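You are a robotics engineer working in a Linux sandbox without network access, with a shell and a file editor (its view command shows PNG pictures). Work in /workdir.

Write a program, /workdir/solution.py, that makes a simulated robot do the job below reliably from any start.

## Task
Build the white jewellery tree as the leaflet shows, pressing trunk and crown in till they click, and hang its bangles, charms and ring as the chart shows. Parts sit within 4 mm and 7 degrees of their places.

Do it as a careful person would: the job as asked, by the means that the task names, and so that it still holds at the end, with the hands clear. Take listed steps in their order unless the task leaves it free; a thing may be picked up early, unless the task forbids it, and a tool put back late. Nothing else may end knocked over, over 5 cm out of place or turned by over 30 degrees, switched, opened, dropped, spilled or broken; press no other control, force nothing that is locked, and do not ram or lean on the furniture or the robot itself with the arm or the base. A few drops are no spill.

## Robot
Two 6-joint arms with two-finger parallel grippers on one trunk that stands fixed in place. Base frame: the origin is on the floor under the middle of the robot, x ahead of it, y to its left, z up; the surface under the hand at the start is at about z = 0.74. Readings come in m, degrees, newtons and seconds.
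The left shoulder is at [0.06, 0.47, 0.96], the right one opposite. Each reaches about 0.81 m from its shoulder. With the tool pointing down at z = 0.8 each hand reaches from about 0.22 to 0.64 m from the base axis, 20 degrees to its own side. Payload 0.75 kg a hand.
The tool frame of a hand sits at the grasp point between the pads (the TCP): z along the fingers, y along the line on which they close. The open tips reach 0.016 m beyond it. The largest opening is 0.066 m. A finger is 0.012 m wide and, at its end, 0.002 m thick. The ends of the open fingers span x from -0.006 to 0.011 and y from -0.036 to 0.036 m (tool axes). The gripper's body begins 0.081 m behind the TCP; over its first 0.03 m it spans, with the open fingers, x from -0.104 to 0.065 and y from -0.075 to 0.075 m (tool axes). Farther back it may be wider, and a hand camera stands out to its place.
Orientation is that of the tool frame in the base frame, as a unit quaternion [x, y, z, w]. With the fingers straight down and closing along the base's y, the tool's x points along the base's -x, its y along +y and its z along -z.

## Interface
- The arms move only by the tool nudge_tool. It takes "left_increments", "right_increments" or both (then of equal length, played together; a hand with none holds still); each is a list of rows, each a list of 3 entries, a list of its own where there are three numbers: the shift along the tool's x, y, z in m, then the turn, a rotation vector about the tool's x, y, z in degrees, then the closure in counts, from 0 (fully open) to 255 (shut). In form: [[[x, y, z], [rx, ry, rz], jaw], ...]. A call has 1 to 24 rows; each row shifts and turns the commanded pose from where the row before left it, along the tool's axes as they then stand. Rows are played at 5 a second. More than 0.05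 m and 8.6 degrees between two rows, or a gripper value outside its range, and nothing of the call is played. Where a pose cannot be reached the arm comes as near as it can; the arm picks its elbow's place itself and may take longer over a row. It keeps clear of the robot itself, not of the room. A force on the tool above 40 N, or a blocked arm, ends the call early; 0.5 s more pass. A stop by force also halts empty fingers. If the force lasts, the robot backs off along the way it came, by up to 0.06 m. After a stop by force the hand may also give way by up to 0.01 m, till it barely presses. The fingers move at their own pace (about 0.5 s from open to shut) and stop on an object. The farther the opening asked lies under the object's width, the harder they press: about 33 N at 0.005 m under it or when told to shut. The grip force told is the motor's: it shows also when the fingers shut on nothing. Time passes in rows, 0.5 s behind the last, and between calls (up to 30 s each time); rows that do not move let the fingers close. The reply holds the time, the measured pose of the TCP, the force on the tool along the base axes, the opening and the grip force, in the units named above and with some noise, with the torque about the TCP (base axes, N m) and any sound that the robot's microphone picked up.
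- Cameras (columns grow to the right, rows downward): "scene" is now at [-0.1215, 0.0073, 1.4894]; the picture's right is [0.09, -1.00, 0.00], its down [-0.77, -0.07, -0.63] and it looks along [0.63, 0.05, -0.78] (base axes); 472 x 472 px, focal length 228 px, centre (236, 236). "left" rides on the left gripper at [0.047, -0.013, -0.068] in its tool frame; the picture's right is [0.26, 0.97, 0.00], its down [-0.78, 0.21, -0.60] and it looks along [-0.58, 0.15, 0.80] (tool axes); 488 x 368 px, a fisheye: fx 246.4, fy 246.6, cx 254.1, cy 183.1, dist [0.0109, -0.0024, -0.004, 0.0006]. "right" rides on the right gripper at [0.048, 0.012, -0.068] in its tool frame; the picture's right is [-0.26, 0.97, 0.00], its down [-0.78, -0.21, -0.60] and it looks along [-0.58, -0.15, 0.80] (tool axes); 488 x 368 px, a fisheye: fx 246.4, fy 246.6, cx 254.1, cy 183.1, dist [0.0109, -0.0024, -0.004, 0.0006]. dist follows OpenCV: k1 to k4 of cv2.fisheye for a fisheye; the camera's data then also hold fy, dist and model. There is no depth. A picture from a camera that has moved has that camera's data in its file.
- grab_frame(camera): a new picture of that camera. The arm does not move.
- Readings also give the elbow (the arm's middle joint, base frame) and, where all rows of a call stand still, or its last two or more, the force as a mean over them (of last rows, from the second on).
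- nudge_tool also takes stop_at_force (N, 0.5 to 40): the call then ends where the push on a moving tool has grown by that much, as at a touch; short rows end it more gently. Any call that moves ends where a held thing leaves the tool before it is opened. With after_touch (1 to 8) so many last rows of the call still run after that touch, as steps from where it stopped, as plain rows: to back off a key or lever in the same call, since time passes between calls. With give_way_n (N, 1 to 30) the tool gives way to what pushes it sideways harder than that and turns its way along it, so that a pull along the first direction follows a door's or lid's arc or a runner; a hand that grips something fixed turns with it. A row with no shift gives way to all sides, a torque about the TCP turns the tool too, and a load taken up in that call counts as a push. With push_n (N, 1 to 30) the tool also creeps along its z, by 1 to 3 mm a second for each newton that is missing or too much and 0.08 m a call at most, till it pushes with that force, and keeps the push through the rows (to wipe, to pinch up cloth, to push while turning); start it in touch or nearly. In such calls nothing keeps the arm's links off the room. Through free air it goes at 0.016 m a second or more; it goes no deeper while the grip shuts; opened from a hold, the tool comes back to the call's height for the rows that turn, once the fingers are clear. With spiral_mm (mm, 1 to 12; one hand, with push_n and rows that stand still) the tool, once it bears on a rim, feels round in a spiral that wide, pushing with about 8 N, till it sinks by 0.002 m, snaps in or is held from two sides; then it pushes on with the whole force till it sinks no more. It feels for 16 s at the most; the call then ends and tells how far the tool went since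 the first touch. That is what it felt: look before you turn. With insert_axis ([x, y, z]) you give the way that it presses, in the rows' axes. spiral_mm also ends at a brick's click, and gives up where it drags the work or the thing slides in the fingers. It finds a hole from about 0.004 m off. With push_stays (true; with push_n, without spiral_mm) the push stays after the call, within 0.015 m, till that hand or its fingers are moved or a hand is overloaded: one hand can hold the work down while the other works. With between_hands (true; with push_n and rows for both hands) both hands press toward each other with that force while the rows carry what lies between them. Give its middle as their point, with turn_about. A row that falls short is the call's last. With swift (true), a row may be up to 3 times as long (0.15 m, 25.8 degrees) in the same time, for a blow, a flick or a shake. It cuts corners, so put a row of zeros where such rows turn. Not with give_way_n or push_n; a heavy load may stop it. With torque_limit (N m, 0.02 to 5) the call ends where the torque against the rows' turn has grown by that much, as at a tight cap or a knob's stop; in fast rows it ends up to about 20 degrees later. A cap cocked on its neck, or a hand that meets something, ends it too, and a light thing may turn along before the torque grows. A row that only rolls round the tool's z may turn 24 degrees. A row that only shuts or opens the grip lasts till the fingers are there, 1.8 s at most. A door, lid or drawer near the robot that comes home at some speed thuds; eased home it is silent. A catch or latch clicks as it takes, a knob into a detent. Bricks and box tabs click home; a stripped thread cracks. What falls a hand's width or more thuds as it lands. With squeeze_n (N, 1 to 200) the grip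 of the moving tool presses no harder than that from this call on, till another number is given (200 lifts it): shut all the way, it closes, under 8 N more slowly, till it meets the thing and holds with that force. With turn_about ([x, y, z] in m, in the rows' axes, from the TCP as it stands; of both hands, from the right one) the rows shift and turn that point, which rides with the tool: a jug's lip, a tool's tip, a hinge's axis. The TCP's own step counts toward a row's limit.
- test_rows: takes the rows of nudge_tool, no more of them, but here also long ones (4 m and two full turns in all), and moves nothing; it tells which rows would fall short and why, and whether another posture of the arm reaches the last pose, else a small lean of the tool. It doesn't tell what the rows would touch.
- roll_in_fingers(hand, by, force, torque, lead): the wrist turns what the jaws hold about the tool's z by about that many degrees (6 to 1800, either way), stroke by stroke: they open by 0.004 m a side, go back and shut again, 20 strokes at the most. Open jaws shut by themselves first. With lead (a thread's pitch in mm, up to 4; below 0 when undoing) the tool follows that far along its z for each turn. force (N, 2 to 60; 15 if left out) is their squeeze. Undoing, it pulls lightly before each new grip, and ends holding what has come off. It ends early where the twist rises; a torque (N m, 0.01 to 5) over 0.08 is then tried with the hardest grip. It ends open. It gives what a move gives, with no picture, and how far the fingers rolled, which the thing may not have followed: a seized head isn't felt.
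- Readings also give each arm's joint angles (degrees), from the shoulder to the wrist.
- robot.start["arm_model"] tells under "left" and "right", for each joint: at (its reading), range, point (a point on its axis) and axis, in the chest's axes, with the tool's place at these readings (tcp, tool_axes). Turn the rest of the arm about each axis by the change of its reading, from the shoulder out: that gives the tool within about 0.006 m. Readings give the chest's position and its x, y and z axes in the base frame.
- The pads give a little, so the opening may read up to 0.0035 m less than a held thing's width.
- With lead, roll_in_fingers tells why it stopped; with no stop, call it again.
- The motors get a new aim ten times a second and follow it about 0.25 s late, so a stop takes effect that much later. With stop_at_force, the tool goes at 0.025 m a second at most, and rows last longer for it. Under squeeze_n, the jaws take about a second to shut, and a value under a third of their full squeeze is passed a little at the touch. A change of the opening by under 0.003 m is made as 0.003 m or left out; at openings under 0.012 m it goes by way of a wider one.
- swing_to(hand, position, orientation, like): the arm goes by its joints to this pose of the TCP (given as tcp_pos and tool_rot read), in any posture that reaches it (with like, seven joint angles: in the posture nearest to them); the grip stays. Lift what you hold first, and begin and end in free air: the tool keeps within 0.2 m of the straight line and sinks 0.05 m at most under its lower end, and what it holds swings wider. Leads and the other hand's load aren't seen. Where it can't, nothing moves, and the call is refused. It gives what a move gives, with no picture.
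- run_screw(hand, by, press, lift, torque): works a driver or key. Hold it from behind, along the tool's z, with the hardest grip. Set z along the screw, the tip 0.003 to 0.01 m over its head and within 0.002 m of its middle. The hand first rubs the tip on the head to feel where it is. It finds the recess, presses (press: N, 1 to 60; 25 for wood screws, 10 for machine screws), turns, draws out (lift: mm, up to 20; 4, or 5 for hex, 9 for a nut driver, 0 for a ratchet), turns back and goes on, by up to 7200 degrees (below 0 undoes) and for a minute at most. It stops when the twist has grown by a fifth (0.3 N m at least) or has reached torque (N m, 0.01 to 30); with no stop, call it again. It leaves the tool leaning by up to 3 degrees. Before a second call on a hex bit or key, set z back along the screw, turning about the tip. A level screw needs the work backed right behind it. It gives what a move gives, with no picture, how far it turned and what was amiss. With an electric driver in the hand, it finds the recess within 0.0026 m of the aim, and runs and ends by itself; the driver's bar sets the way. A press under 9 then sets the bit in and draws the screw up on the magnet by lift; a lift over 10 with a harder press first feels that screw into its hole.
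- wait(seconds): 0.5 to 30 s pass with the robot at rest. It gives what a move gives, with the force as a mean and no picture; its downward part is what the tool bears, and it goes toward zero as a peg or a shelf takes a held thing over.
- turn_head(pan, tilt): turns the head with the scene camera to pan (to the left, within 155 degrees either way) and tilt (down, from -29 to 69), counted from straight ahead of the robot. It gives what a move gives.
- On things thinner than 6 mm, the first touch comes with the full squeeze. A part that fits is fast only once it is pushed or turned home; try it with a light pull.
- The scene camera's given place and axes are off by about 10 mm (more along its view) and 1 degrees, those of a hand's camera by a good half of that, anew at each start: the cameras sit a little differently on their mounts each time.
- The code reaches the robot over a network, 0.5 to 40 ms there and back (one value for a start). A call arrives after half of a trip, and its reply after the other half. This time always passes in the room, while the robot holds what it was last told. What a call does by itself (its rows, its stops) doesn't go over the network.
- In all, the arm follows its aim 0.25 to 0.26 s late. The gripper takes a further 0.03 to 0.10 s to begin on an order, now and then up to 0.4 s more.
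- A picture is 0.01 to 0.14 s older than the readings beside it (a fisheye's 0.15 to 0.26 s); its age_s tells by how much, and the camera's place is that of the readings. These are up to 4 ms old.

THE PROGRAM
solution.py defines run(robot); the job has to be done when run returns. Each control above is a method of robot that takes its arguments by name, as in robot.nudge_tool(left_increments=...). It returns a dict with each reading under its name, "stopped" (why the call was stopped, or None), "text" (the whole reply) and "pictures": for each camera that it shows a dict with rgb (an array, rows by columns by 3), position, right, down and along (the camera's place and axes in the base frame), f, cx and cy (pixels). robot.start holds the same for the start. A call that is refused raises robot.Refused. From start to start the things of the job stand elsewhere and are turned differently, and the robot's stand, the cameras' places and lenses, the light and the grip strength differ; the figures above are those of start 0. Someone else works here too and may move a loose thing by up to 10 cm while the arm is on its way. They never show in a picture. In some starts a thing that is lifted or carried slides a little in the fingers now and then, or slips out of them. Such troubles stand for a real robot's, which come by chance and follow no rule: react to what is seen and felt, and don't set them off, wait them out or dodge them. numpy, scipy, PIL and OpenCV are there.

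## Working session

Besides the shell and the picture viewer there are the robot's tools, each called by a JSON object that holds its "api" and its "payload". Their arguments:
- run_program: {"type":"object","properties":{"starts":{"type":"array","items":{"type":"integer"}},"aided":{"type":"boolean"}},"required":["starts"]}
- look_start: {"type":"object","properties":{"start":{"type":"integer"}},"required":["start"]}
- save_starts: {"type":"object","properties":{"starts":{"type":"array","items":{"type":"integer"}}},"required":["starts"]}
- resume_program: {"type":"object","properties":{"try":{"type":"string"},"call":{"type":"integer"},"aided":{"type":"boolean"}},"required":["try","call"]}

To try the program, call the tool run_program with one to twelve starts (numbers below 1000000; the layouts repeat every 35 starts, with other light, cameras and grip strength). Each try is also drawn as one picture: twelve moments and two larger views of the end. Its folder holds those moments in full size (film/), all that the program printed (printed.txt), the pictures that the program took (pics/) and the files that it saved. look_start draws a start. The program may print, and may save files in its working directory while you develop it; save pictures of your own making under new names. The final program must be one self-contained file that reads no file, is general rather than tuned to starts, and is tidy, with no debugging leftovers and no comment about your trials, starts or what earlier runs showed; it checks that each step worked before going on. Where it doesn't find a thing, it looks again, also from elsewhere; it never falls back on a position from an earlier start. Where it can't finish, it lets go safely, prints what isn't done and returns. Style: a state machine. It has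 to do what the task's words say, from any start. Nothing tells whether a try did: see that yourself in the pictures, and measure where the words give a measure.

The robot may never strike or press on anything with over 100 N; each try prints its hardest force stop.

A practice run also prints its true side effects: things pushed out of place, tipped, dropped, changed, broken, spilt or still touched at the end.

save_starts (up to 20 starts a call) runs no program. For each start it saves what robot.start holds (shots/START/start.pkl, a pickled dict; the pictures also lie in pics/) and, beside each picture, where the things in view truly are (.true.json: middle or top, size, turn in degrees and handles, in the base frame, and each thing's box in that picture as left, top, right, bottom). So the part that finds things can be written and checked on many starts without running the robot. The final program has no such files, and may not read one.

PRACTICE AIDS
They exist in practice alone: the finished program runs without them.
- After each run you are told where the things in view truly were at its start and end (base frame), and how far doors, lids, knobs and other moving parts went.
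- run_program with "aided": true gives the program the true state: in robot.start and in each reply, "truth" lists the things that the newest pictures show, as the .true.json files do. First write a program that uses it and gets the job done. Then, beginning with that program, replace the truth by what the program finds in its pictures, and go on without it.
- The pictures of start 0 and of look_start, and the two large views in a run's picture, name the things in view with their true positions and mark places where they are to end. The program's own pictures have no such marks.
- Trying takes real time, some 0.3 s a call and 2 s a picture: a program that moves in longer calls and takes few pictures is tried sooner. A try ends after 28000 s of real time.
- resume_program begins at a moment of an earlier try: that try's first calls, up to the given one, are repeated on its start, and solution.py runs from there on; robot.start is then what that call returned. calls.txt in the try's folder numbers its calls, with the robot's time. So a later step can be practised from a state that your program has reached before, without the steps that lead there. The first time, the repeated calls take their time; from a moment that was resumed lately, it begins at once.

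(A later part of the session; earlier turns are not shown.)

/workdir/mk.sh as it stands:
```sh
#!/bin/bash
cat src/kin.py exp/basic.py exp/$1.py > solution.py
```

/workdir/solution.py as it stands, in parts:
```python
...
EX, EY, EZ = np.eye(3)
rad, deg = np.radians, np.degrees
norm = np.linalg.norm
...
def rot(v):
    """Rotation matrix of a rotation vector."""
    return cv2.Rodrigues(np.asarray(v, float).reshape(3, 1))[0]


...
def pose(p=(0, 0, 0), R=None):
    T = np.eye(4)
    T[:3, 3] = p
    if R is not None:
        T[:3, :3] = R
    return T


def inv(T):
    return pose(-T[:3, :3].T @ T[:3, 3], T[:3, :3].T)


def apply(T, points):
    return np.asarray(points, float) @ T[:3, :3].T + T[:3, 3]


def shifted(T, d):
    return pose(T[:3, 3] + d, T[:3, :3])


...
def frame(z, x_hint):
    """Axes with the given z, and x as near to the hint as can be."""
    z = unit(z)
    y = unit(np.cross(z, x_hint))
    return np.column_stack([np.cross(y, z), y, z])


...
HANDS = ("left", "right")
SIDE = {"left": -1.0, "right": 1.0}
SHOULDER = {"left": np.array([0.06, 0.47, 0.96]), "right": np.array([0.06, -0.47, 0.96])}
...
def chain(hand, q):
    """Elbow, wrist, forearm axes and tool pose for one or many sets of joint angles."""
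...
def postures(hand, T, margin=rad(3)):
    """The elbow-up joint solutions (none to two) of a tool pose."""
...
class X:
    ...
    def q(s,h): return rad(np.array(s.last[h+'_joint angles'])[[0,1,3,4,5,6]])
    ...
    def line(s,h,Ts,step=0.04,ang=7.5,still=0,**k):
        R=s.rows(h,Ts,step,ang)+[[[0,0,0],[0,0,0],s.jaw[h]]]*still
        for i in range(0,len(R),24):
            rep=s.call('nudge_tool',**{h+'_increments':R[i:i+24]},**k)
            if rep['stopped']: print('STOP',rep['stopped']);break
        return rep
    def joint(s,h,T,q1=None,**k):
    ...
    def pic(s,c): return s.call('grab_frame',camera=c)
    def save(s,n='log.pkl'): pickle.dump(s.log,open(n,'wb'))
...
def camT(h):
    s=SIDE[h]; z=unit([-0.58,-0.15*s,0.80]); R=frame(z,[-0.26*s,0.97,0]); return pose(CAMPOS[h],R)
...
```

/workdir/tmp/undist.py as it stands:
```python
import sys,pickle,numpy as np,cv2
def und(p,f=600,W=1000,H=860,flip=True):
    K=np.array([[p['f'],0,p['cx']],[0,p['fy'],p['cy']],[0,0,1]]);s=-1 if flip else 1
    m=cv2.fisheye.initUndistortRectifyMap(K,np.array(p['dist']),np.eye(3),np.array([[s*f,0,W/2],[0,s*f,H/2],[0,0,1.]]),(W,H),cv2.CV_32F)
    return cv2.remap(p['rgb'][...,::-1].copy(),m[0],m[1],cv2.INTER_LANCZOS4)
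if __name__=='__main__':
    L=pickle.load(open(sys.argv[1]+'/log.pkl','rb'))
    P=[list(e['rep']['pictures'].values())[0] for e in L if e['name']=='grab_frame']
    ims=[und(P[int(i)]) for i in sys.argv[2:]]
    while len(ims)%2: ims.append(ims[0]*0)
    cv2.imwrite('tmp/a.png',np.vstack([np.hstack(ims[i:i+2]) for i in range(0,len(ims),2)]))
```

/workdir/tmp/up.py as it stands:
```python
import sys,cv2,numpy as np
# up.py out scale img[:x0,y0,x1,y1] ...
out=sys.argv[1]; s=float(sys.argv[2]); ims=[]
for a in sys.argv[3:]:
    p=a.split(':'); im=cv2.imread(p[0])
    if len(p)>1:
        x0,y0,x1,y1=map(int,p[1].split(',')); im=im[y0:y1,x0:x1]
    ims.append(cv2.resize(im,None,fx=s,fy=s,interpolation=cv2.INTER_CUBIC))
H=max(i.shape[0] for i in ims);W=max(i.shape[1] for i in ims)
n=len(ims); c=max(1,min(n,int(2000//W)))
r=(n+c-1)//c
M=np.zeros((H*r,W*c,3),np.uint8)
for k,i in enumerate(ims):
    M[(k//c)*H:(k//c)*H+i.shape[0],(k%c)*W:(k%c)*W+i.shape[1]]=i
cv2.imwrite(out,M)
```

View /workdir/tmp/a.png

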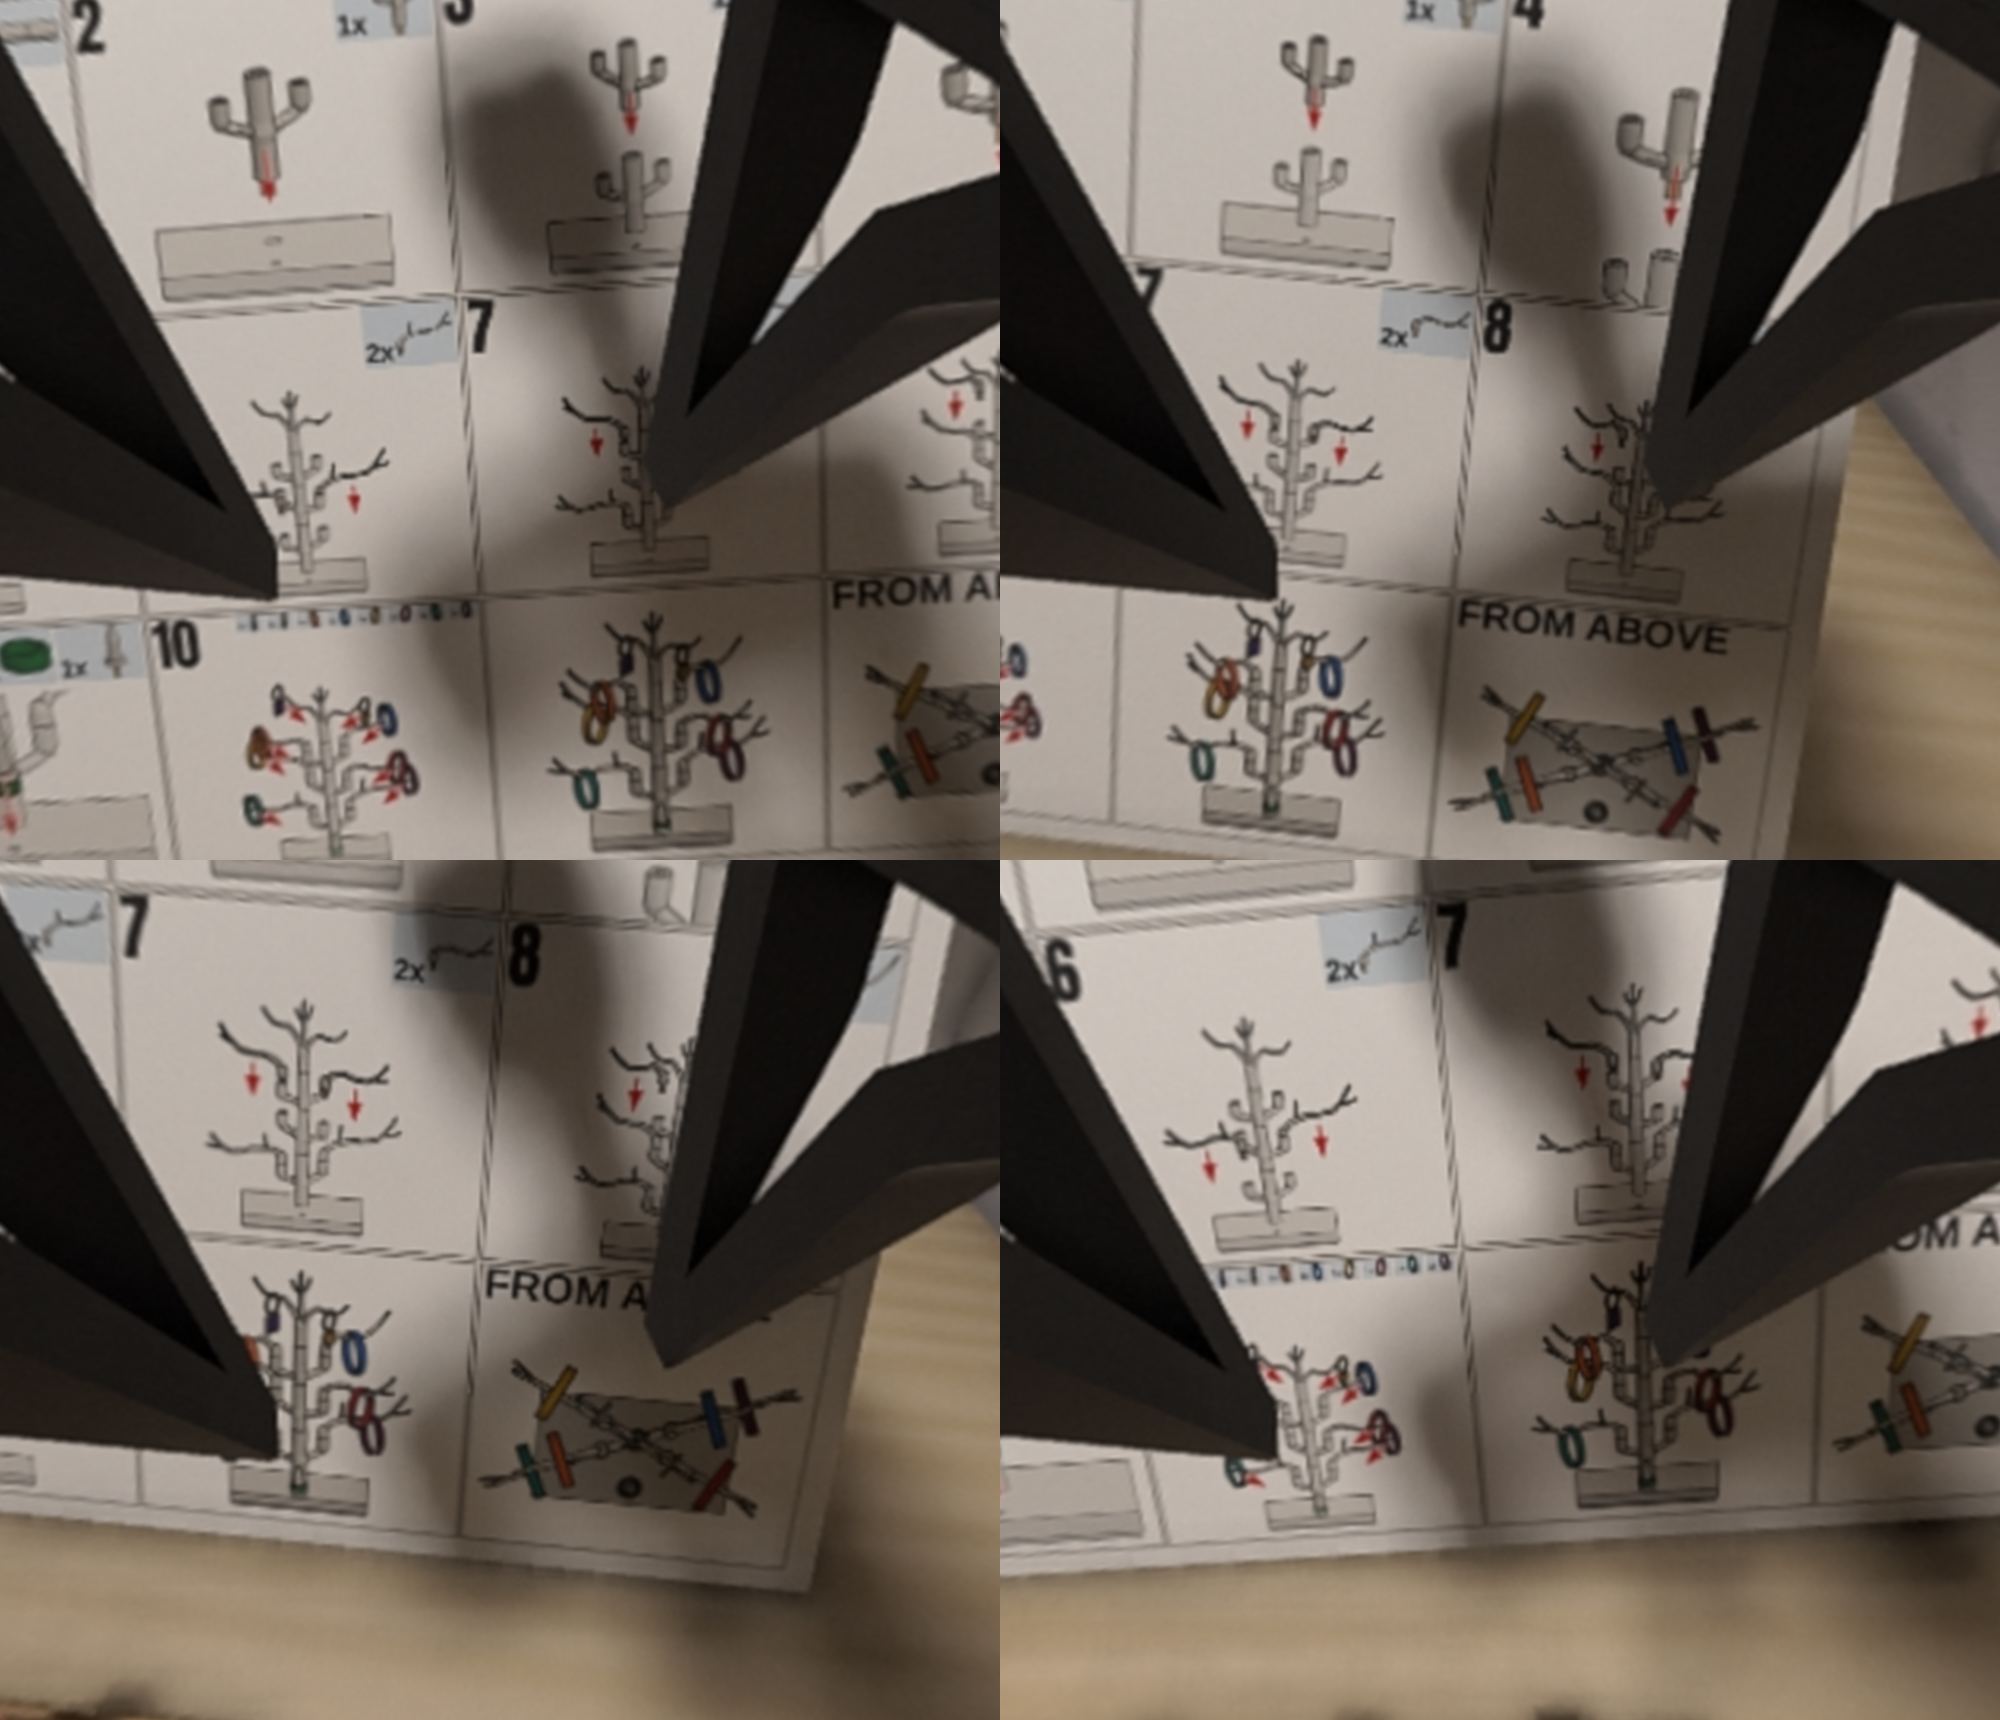

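```bash
cd /workdir
cat > exp/e2.py <<'E'
GP=np.array([[x,y,z] for x in(-0.104,0.065) for y in(-0.075,0.075) for z in(-0.081,-0.14)]+[[0,y,0.016] for y in(-.036,.036)])
def safe(h,q,zmin):
    e,w,f,T=chain(h,q);P=apply(T,GP)
    return P[:,2].min()>zmin and P[:,0].max()<0.63 and w[2]>0.93 and norm(P[:,:2]-SHOULDER[h][:2],axis=1).min()>0.17 and P[:,0].min()>0.08 and abs(q[4])>0.3 and (P[:,1]*SIDE[h]).max()<0.33
def run(robot):
    x=X(robot);rng=np.random.default_rng(1)
    park=rad([-15,-20,95,0,80,0])
    try:
        for h in HANDS: x.joint(h,None,park)
        x.pic('scene')
        TG={'left':[(0.34,0.16,0.8),(0.34,0.05,0.8),(0.36,0.31,0.79),(0.45,0.31,0.79),(0.55,0.31,0.79),(0.405,0.214,0.78),(0.5,0.05,0.76),(0.42,0.1,0.76)],
            'right':[(0.34,0.05,0.8),(0.34,-0.05,0.8),(0.35,-0.17,0.81),(0.393,-0.27,0.78),(0.5,-0.21,0.78),(0.371,-0.367,0.75),(0.5,0.05,0.76),(0.42,-0.05,0.76)]}
        for h in HANDS:
            q0=park
            for at in TG[h]:
                for k in range(7):
                    for t in range(3000):
                        az=rng.uniform(0,2*np.pi);el=rad(rng.uniform(20,88));d=rng.uniform(0.13,0.2) if k<4 else rng.uniform(0.2,0.32)
                        v=np.array([np.cos(az)*np.cos(el),np.sin(az)*np.cos(el),np.sin(el)])
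                        R=frame(-v,rng.normal(size=3))@rot(EX*rad(-15))
                        T=pose(at+v*d,R)@inv(camT(h))
                        c=[q for q in postures(h,T,rad(8)) if q[4]>0 and all(safe(h,q0+(q-q0)*s,0.885) for s in np.linspace(0.05,1,15))]
                        if c: break
                    else: continue
                    q0=c[0];r=x.joint(h,None,q0,still=2);x.pic(h)
                    print(h,np.round(deg(q0)),np.round(deg(x.q(h)-q0),1),r['clock'])
            x.joint(h,pose([0.44,0.05,0.98],frame([0.3,0,-1],-EX)))
            x.joint(h,pose([0.5,0.05,0.83],frame([0.15,0,-1],-EX)),still=2)
            for j in (0,64,128,170,210,255,0):
                x.jaw[h]=j;r=x.line(h,[x.cmd[h]],still=4);x.pic(h);print(j,r[h+'_opening'])
            x.pic('scene')
            x.line(h,[shifted(x.cmd[h],[-0.05,0,0.15])])
            x.joint(h,None,park)
    finally: x.save()
E
./mk.sh e2
```

```text
(no output)
```

{"api": "run_program", "payload": {"starts": [6,41], "aided": true}}

```text
start 6: the program ran to its end; ended at 633 s after 258 calls; force stops 0; side effects: none; picture: runs/005_start6/film.png
truly, at the start (base frame, m): long bough middle [0.341, 0.331, 0.789], turned 90.0 degrees; purple resin bangle middle [0.575, -0.165, 0.783], turned 0.0 degrees; long bough middle [0.388, 0.331, 0.789], turned 90.0 degrees; teal resin bangle middle [0.575, -0.217, 0.783], turned 0.0 degrees; medium bough middle [0.435, 0.322, 0.789], turned 90.0 degrees; red resin bangle middle [0.575, -0.269, 0.783], turned 0.0 degrees; medium bough middle [0.482, 0.322, 0.789], turned 90.0 degrees; yellow resin bangle middle [0.483, -0.165, 0.783], turned 0.0 degrees; short bough middle [0.528, 0.313, 0.79], turned 90.0 degrees; blue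 resin bangle middle [0.483, -0.217, 0.783], turned 0.0 degrees; short bough middle [0.575, 0.313, 0.79], turned 90.0 degrees; orange resin bangle middle [0.483, -0.269, 0.783], turned 0.0 degrees; heart hoop charm middle [0.393, -0.25, 0.781], turned 0.0 degrees; square hoop charm middle [0.393, -0.295, 0.781], turned 0.0 degrees; ring spur middle [0.405, 0.214, 0.781], turned 129.0 degrees; green resin ring middle [0.371, -0.367, 0.745], turned -152.0 degrees
truly, at the end (base frame, m): long bough middle [0.341, 0.331, 0.789], turned 90.0 degrees; purple resin bangle middle [0.575, -0.165, 0.783], turned 0.0 degrees; long bough middle [0.388, 0.331, 0.789], turned 90.0 degrees; teal resin bangle middle [0.575, -0.217, 0.783], turned 0.0 degrees; medium bough middle [0.435, 0.322, 0.789], turned 90.0 degrees; red resin bangle middle [0.575, -0.269, 0.783], turned 0.0 degrees; medium bough middle [0.482, 0.322, 0.789], turned 90.0 degrees; yellow resin bangle middle [0.483, -0.165, 0.783], turned 0.0 degrees; short bough middle [0.528, 0.313, 0.79], turned 90.0 degrees; blue resin bangle middle [0.483, -0.217, 0.783], turned 0.0 degrees; short bough middle [0.575, 0.313, 0.79], turned 90.0 degrees; orange resin bangle middle [0.483, -0.269, 0.783], turned 0.0 degrees; square hoop charm middle [0.393, -0.295, 0.781], turned 0.0 degrees; ring spur middle [0.405, 0.214, 0.781], turned 129.0 degrees; green resin ring middle [0.371, -0.367, 0.745], turned -152.0 degrees; long trunk piece middle [0.34, 0.18, 0.804], turned -90.0 degrees
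  0.4] 378.5
right [44. 42. 52. 35. 87. 49.] [ 0.1 -0.7 -0.1 -0.1  0.1  0.2] 383.9
right [  66.   24.   79.  -14.   52. -152.] [-0.1  1.2 -0.  -0.2  0.   0.1] 396.3
right [ 48.  31.  76.  16.  69. 134.] [ 0.  -0.8  0.3  0.1 -0.3 -0.5] 413.4
right [ 54.  49.  43.   8. 101.  50.] [-0.3 -1.2  1.2  0.3 -0.7  0. ] 418.7
right [44. 25. 87. 28. 63. 82.] [ 0.2  1.4 -0.4 -0.1  0.2 -0.2] 422.1
right [ 62.  52.  38. -11. 107. -43.] [-0.2 -0.7  0.3  0.1 -0.1  0.2] 430.2
right [  59.    8.  108.  -12.   38. -138.] [ 0.2  1.   0.1 -0.1 -0.4  0.4] 436.6
right [ 38.  39.  53.  28. 103.  14.] [-0.1 -0.8  0.6 -0.  -0.1 -0.2] 445.9
right [  74.   27.   70.  -31.   85. -103.] [ 0.   1.1  0.  -0.1  0.3  0.4] 453.6
right [  50.   27.   82.   -9.   81. -132.] [ 0.1  0.8 -0.1  0.1  0.1  0.1] 456.3
right [ 44.   8. 108.   7.  54. 104.] [ 0.   0.6  0.2  0.4 -0.1 -0.3] 470.3
right [ 37.   3. 117.  22.  45.  88.] [ 0.1  0.3  0.3  0.6 -0.2 -0.3] 472.2
right [ 57.  28.  81. -17.  88. -52.] [-0.1 -1.3  1.2  0.1 -0.5  0.3] 480.9
right [  71.  -13.  136.  -52.   36. -159.] [ 0.3  0.2  0.2 -0.9  0.3  1.4] 488.0
right [ 27.   7. 106.  29.  71.  23.] [-0.3 -1.2  1.2  0.3 -0.1 -0.9] 499.5
right [52.  5. 98. -0. 76. 44.] [-0.4  0.6  0.8  0.4 -0.3 -0.3] 502.2
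right [  4.   4. 108.  35.  70.  89.] [-0.6  0.6 -0.3  0.8  0.5 -1.2] 511.0
right [ 14.  -6. 115.  27.  66.  56.] [-0.7  0.6  0.2  1.   0.2 -0.8] 514.0
right [38. 28. 80. -3. 91. 37.] [-0.5 -1.   0.8  0.5 -0.5 -0.1] 516.9
right [  38.   21.   83.  -17.   63. -149.] [-0.2  1.   0.2  0.7  0.  -0.2] 530.5
right [ 38.  46.  47.  -8. 100.  18.] [-0.  -1.4  1.6  0.5 -0.8 -0.1] 540.6
right [  52.   31.   71.  -36.   83. -100.] [-0.3  1.   0.2  0.6  0.   0.1] 548.2
right [ 34.   4. 112. -20.  75. -59.] [ 0.1  0.6  0.1  0.7 -0.  -0.1] 555.2
right [ -8.   1. 120.  32.  69.  44.] [-0.9  1.2  0.3  1.1  0.4 -1.9] 562.1
right [ 31.   8. 101. -18.  83. -84.] [-0.6 -1.3  1.1  0.7 -0.5 -0.3] 570.4
right [ 43.  41.  49.   6.  79. -52.] [-0.2 -1.3  1.7  0.  -0.6 -0.1] 576.3
right [ 55.  51.  40.  -9.  65. 158.] [-0.3 -1.6  2.2  0.4 -1.1 -0.2] 589.3
right [ 35.  44.  58.  33.  55. 143.] [-0.2  1.3  0.8  0.6 -0.3 -0.5] 592.6
right [ 36.   1. 126.  65.  29.  35.] [-0.3  0.6  0.1  0.9  0.5 -1. ] 601.8
right [ 32.  22.  86.  33.  56. 126.] [-0.2 -1.2  1.5  1.  -0.5 -1. ] 608.1
right [ 37.  30.  77.  23.  60. 139.] [-0.3 -1.1  1.3  0.6 -0.6 -0.5] 610.0
no ik [0.44 0.05 0.98]
no ik [0.5  0.05 0.83]
0 0.0661
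64 0.049
128 0.0329
170 0.022
210 0.0119
255 0.0
0 0.0661

start 41: the program ran to its end; ended at 628 s after 258 calls; force stops 0; side effects: none; picture: runs/005_start41/film.png
truly, at the start (base frame, m): long bough middle [0.341, 0.331, 0.789], turned 90.0 degrees; purple resin bangle middle [0.575, -0.165, 0.783], turned 0.0 degrees; long bough middle [0.388, 0.331, 0.789], turned 90.0 degrees; teal resin bangle middle [0.575, -0.217, 0.783], turned 0.0 degrees; medium bough middle [0.435, 0.322, 0.789], turned 90.0 degrees; red resin bangle middle [0.575, -0.269, 0.783], turned 0.0 degrees; medium bough middle [0.482, 0.322, 0.789], turned 90.0 degrees; yellow resin bangle middle [0.483, -0.165, 0.783], turned 0.0 degrees; short bough middle [0.528, 0.313, 0.79], turned 90.0 degrees; blue resin bangle middle [0.483, -0.217, 0.783], turned 0.0 degrees; short bough middle [0.575, 0.313, 0.79], turned 90.0 degrees; orange resin bangle middle [0.483, -0.269, 0.783], turned 0.0 degrees; heart hoop charm middle [0.393, -0.25, 0.781], turned 0.0 degrees; square hoop charm middle [0.393, -0.295, 0.781], turned 0.0 degrees; ring spur middle [0.405, 0.214, 0.781], turned 129.0 degrees; green resin ring middle [0.371, -0.367, 0.745], turned -152.0 degrees
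truly, at the end (base frame, m): long bough middle [0.341, 0.331, 0.789], turned 90.0 degrees; purple resin bangle middle [0.575, -0.165, 0.783], turned 0.0 degrees; long bough middle [0.388, 0.331, 0.789], turned 90.0 degrees; teal resin bangle middle [0.575, -0.217, 0.783], turned 0.0 degrees; medium bough middle [0.435, 0.322, 0.789], turned 90.0 degrees; red resin bangle middle [0.575, -0.269, 0.783], turned 0.0 degrees; medium bough middle [0.482, 0.322, 0.789], turned 90.0 degrees; yellow resin bangle middle [0.483, -0.165, 0.783], turned 0.0 degrees; short bough middle [0.528, 0.313, 0.79], turned 90.0 degrees; blue resin bangle middle [0.483, -0.217, 0.783], turned 0.0 degrees; short bough middle [0.575, 0.313, 0.79], turned 90.0 degrees; orange resin bangle middle [0.483, -0.269, 0.783], turned 0.0 degrees; heart hoop charm middle [0.393, -0.25, 0.781], turned 0.0 degrees; square hoop charm middle [0.393, -0.295, 0.781], turned 0.0 degrees; ring spur middle [0.405, 0.214, 0.781], turned 129.0 degrees; green resin ring middle [0.371, -0.367, 0.745], turned -152.0 degrees
3  0.3] 376.7
right [44. 42. 52. 35. 87. 49.] [ 0.1 -1.   0.6 -0.1 -0.3  0.2] 382.0
right [  66.   24.   79.  -14.   52. -152.] [-0.   1.4 -0.4 -0.4  0.3  0.6] 394.3
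right [ 48.  31.  76.  16.  69. 134.] [ 0.  -0.9  0.5  0.1 -0.4 -0.6] 411.3
right [ 54.  49.  43.   8. 101.  50.] [-0.1 -0.8  0.3 -0.  -0.1  0.2] 416.6
right [44. 25. 87. 28. 63. 82.] [ 0.1  1.3 -0.3  0.1  0.2 -0.3] 420.0
right [ 62.  52.  38. -11. 107. -43.] [-0.1 -0.5 -0.2 -0.1  0.3  0.3] 428.0
right [  59.    8.  108.  -12.   38. -138.] [-0.   0.7 -0.1 -0.1  0.1  0.2] 434.4
right [ 38.  39.  53.  28. 103.  14.] [-0.1 -1.1  1.   0.2 -0.2 -0.4] 443.6
right [  74.   27.   70.  -31.   85. -103.] [ 0.   1.2 -0.1 -0.1  0.1  0.4] 451.2
right [  50.   27.   82.   -9.   81. -132.] [ 0.   0.7  0.1  0.2 -0.2  0.1] 453.9
right [ 44.   8. 108.   7.  54. 104.] [ 0.   0.6  0.   0.1  0.  -0.2] 467.9
right [ 37.   3. 117.  22.  45.  88.] [ 0.   0.6  0.   0.3  0.1 -0.2] 469.8
right [ 57.  28.  81. -17.  88. -52.] [-0.2 -1.1  0.7  0.2 -0.2  0.3] 478.4
right [  71.  -13.  136.  -52.   36. -159.] [ 0.4  0.3 -0.1 -0.7  0.5  1.1] 485.4
right [ 27.   7. 106.  29.  71.  23.] [-0.3 -1.1  1.   0.5 -0.1 -0.8] 496.8
right [52.  5. 98. -0. 76. 44.] [-0.3  0.3  1.   0.4 -0.5 -0.1] 499.5
right [  4.   4. 108.  35.  70.  89.] [-0.8  0.5  0.3  1.2  0.6 -1.6] 508.1
right [ 14.  -6. 115.  27.  66.  56.] [-0.9  0.7  0.2  1.4  0.2 -1.2] 511.0
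right [38. 28. 80. -3. 91. 37.] [-0.4 -1.1  0.8  0.6 -0.6 -0.2] 514.0
right [  38.   21.   83.  -17.   63. -149.] [-0.2  0.9  0.4  0.5 -0.3  0.1] 527.5
right [ 38.  46.  47.  -8. 100.  18.] [-0.1 -1.4  1.5  0.5 -0.7 -0.5] 537.5
right [  52.   31.   71.  -36.   83. -100.] [-0.2  1.1  0.2  0.3 -0.3  0.5] 545.1
right [ 34.   4. 112. -20.  75. -59.] [-0.2  0.3  0.3  0.5 -0.2 -0.5] 551.9
right [ -8.   1. 120.  32.  69.  44.] [-0.8  1.   0.2  1.   0.6 -1.4] 558.8
right [ 31.   8. 101. -18.  83. -84.] [-0.5 -1.3  1.   0.7 -0.5 -0.1] 567.0
right [ 43.  41.  49.   6.  79. -52.] [-0.2 -1.4  1.7  0.3 -0.3 -0.1] 572.9
right [ 55.  51.  40.  -9.  65. 158.] [-0.3 -1.5  2.   0.2 -0.7 -0.1] 585.6
right [ 35.  44.  58.  33.  55. 143.] [ 0.   1.4  0.6  0.5 -0.2 -0.3] 588.9
right [ 36.   1. 126.  65.  29.  35.] [-0.3  0.5  0.   0.5  0.5 -0.3] 597.9
right [ 32.  22.  86.  33.  56. 126.] [-0.1 -1.3  1.4  0.9 -0.4 -0.7] 604.4
right [ 37.  30.  77.  23.  60. 139.] [-0.4 -1.3  1.4  0.8 -0.8 -0.8] 606.3
no ik [0.44 0.05 0.98]
no ik [0.5  0.05 0.83]
0 0.0661
64 0.049
128 0.033
170 0.0221
210 0.012
255 0.0
0 0.0658
```

```bash
cd /workdir; cat > tmp/sheet.py <<'E'
import sys,pickle,numpy as np,cv2
L=pickle.load(open(sys.argv[1]+'/log.pkl','rb'))
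print(L[0]['wall']%10000,L[-1]['wall']-L[0]['wall'])
P=[list(e['rep']['pictures'].values())[0] for e in L if e['name']=='grab_frame']
s=float(sys.argv[2]);ids=eval(sys.argv[3]);ims=[]
for i in ids:
    im=cv2.resize(P[i]['rgb'][:368,:,::-1],(int(488*s),int(368*s)),interpolation=cv2.INTER_CUBIC if s>1 else cv2.INTER_AREA);cv2.putText(im,str(i),(3,20),0,0.7,(0,255,255),2);ims.append(im)
c=int(2000//(488*s))
while len(ims)%c: ims.append(ims[0]*0)
cv2.imwrite('tmp/a.png',np.vstack([np.hstack(ims[i:i+c]) for i in range(0,len(ims),c)]))
if len(sys.argv)>4:
  T={}
  for e in L:
    for t in e['rep'].get('truth',[]) or []:
        t=dict(t);t.pop('box',None);T[t['name']]=t
  for t in T.values(): print(t)
E
python3 tmp/sheet.py runs/005_start41 0.68 'range(1,113,4)'; python3 tmp/sheet.py runs/005_start6 0.68 'range(1,118,4)' 1
```

```text
2720.5370995998383 440.5912516117096
2720.5360910892487 449.30054807662964Traceback (most recent call last):
  File "/workdir/tmp/sheet.py", line 7, in <module>
    im=cv2.resize(P[i]['rgb'][:368,:,::-1],(int(488*s),int(368*s)),interpolation=cv2.INTER_CUBIC if s>1 else cv2.INTER_AREA);cv2.putText(im,str(i),(3,20),0,0.7,(0,255,255),2);ims.append(im)
                  ~^^^
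IndexError: list index out of range
Traceback (most recent call last):
  File "/workdir/tmp/sheet.py", line 7, in <module>
    im=cv2.resize(P[i]['rgb'][:368,:,::-1],(int(488*s),int(368*s)),interpolation=cv2.INTER_CUBIC if s>1 else cv2.INTER_AREA);cv2.putText(im,str(i),(3,20),0,0.7,(0,255,255),2);ims.append(im)
                  ~^^^
IndexError: list index out of range
```

View /workdir/tmp/a.png

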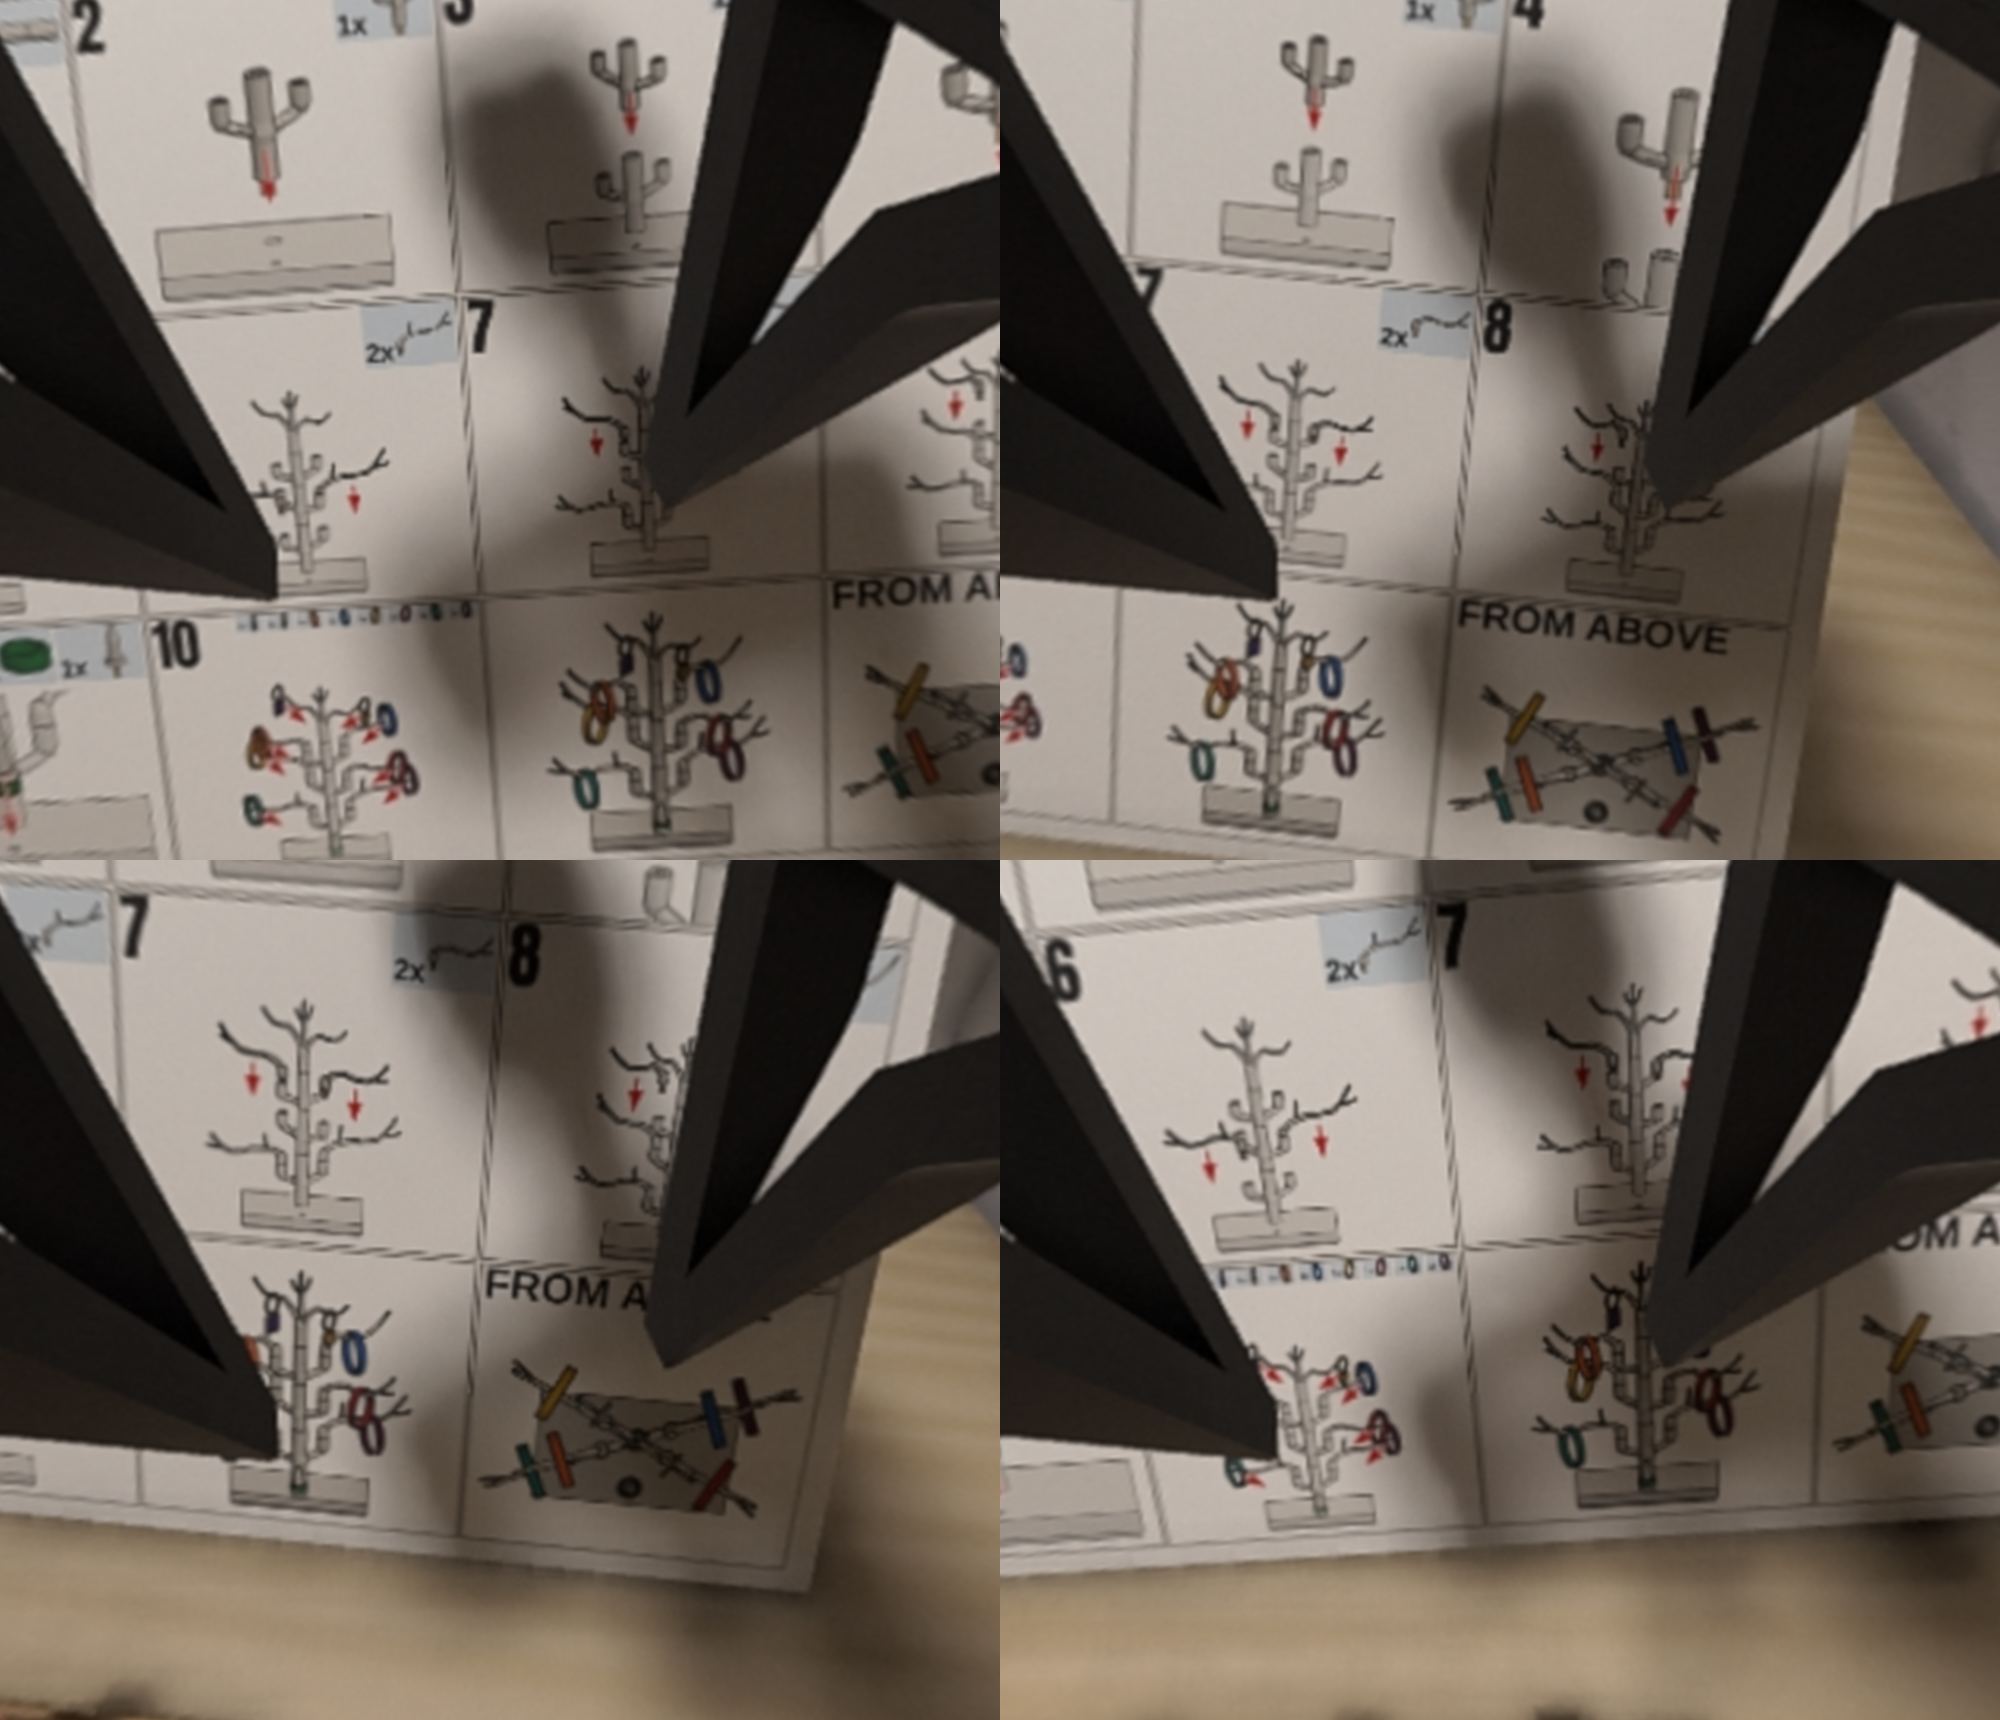

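```bash
cd /workdir; sed -i 's/^s=float/print(len(P))\ns=float/' tmp/sheet.py; python3 tmp/sheet.py runs/005_start6 0.8 'range(1,len(P)-2,5)[:20]' 1
```

```text
2720.5360910892487 449.30054807662964
97
{'name': 'long bough', 'centre': [0.388, 0.331, 0.789], 'size': [0.144, 0.018, 0.08], 'yaw': 90.0, 'tilt': 4, 'foot_top_z': [0.744, 0.833]}
{'name': 'purple resin bangle', 'centre': [0.575, -0.165, 0.783], 'size': [0.065, 0.065, 0.012], 'yaw': 0.0, 'tilt': 90, 'foot_top_z': [0.745, 0.821]}
{'name': 'teal resin bangle', 'centre': [0.575, -0.217, 0.783], 'size': [0.065, 0.065, 0.012], 'yaw': 0.0, 'tilt': 90, 'foot_top_z': [0.745, 0.821]}
{'name': 'medium bough', 'centre': [0.482, 0.322, 0.789], 'size': [0.126, 0.018, 0.08], 'yaw': 90.0, 'tilt': 4, 'foot_top_z': [0.745, 0.833]}
{'name': 'red resin bangle', 'centre': [0.575, -0.269, 0.783], 'size': [0.065, 0.065, 0.012], 'yaw': 0.0, 'tilt': 90, 'foot_top_z': [0.745, 0.821]}
{'name': 'yellow resin bangle', 'centre': [0.483, -0.165, 0.783], 'size': [0.065, 0.065, 0.012], 'yaw': 0.0, 'tilt': 90, 'foot_top_z': [0.745, 0.821]}
{'name': 'short bough', 'centre': [0.575, 0.313, 0.79], 'size': [0.107, 0.016, 0.08], 'yaw': 90.0, 'tilt': 4, 'foot_top_z': [0.746, 0.833]}
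{'name': 'blue resin bangle', 'centre': [0.483, -0.217, 0.783], 'size': [0.065, 0.065, 0.012], 'yaw': 0.0, 'tilt': 90, 'foot_top_z': [0.745, 0.821]}
{'name': 'orange resin bangle', 'centre': [0.483, -0.269, 0.783], 'size': [0.065, 0.065, 0.012], 'yaw': 0.0, 'tilt': 90, 'foot_top_z': [0.745, 0.821]}
{'name': 'heart hoop charm', 'centre': [0.393, -0.25, 0.781], 'size': [0.032, 0.06, 0.004], 'yaw': 0.0, 'tilt': 90, 'foot_top_z': [0.751, 0.811]}
{'name': 'square hoop charm', 'centre': [0.393, -0.295, 0.781], 'size': [0.032, 0.06, 0.004], 'yaw': 0.0, 'tilt': 90, 'foot_top_z': [0.751, 0.811]}
{'name': 'ring spur', 'centre': [0.405, 0.214, 0.781], 'size': [0.024, 0.024, 0.061], 'yaw': 129.0, 'tilt': 0, 'foot_top_z': [0.751, 0.812]}
{'name': 'green resin ring', 'centre': [0.371, -0.367, 0.745], 'size': [0.025, 0.025, 0.01], 'yaw': -152.0, 'tilt': 0, 'foot_top_z': [0.74, 0.75]}
{'name': 'long trunk piece', 'centre': [0.34, 0.18, 0.804], 'size': [0.086, 0.048, 0.105], 'yaw': -90.0, 'tilt': 0, 'foot_top_z': [0.752, 0.857]}
{'name': 'medium trunk piece', 'centre': [0.34, 0.07, 0.797], 'size': [0.085, 0.05, 0.09], 'yaw': -90.0, 'tilt': 0, 'foot_top_z': [0.752, 0.842]}
{'name': 'short trunk piece', 'centre': [0.34, -0.035, 0.789], 'size': [0.087, 0.045, 0.075], 'yaw': -90.0, 'tilt': 0, 'foot_top_z': [0.752, 0.827]}
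```

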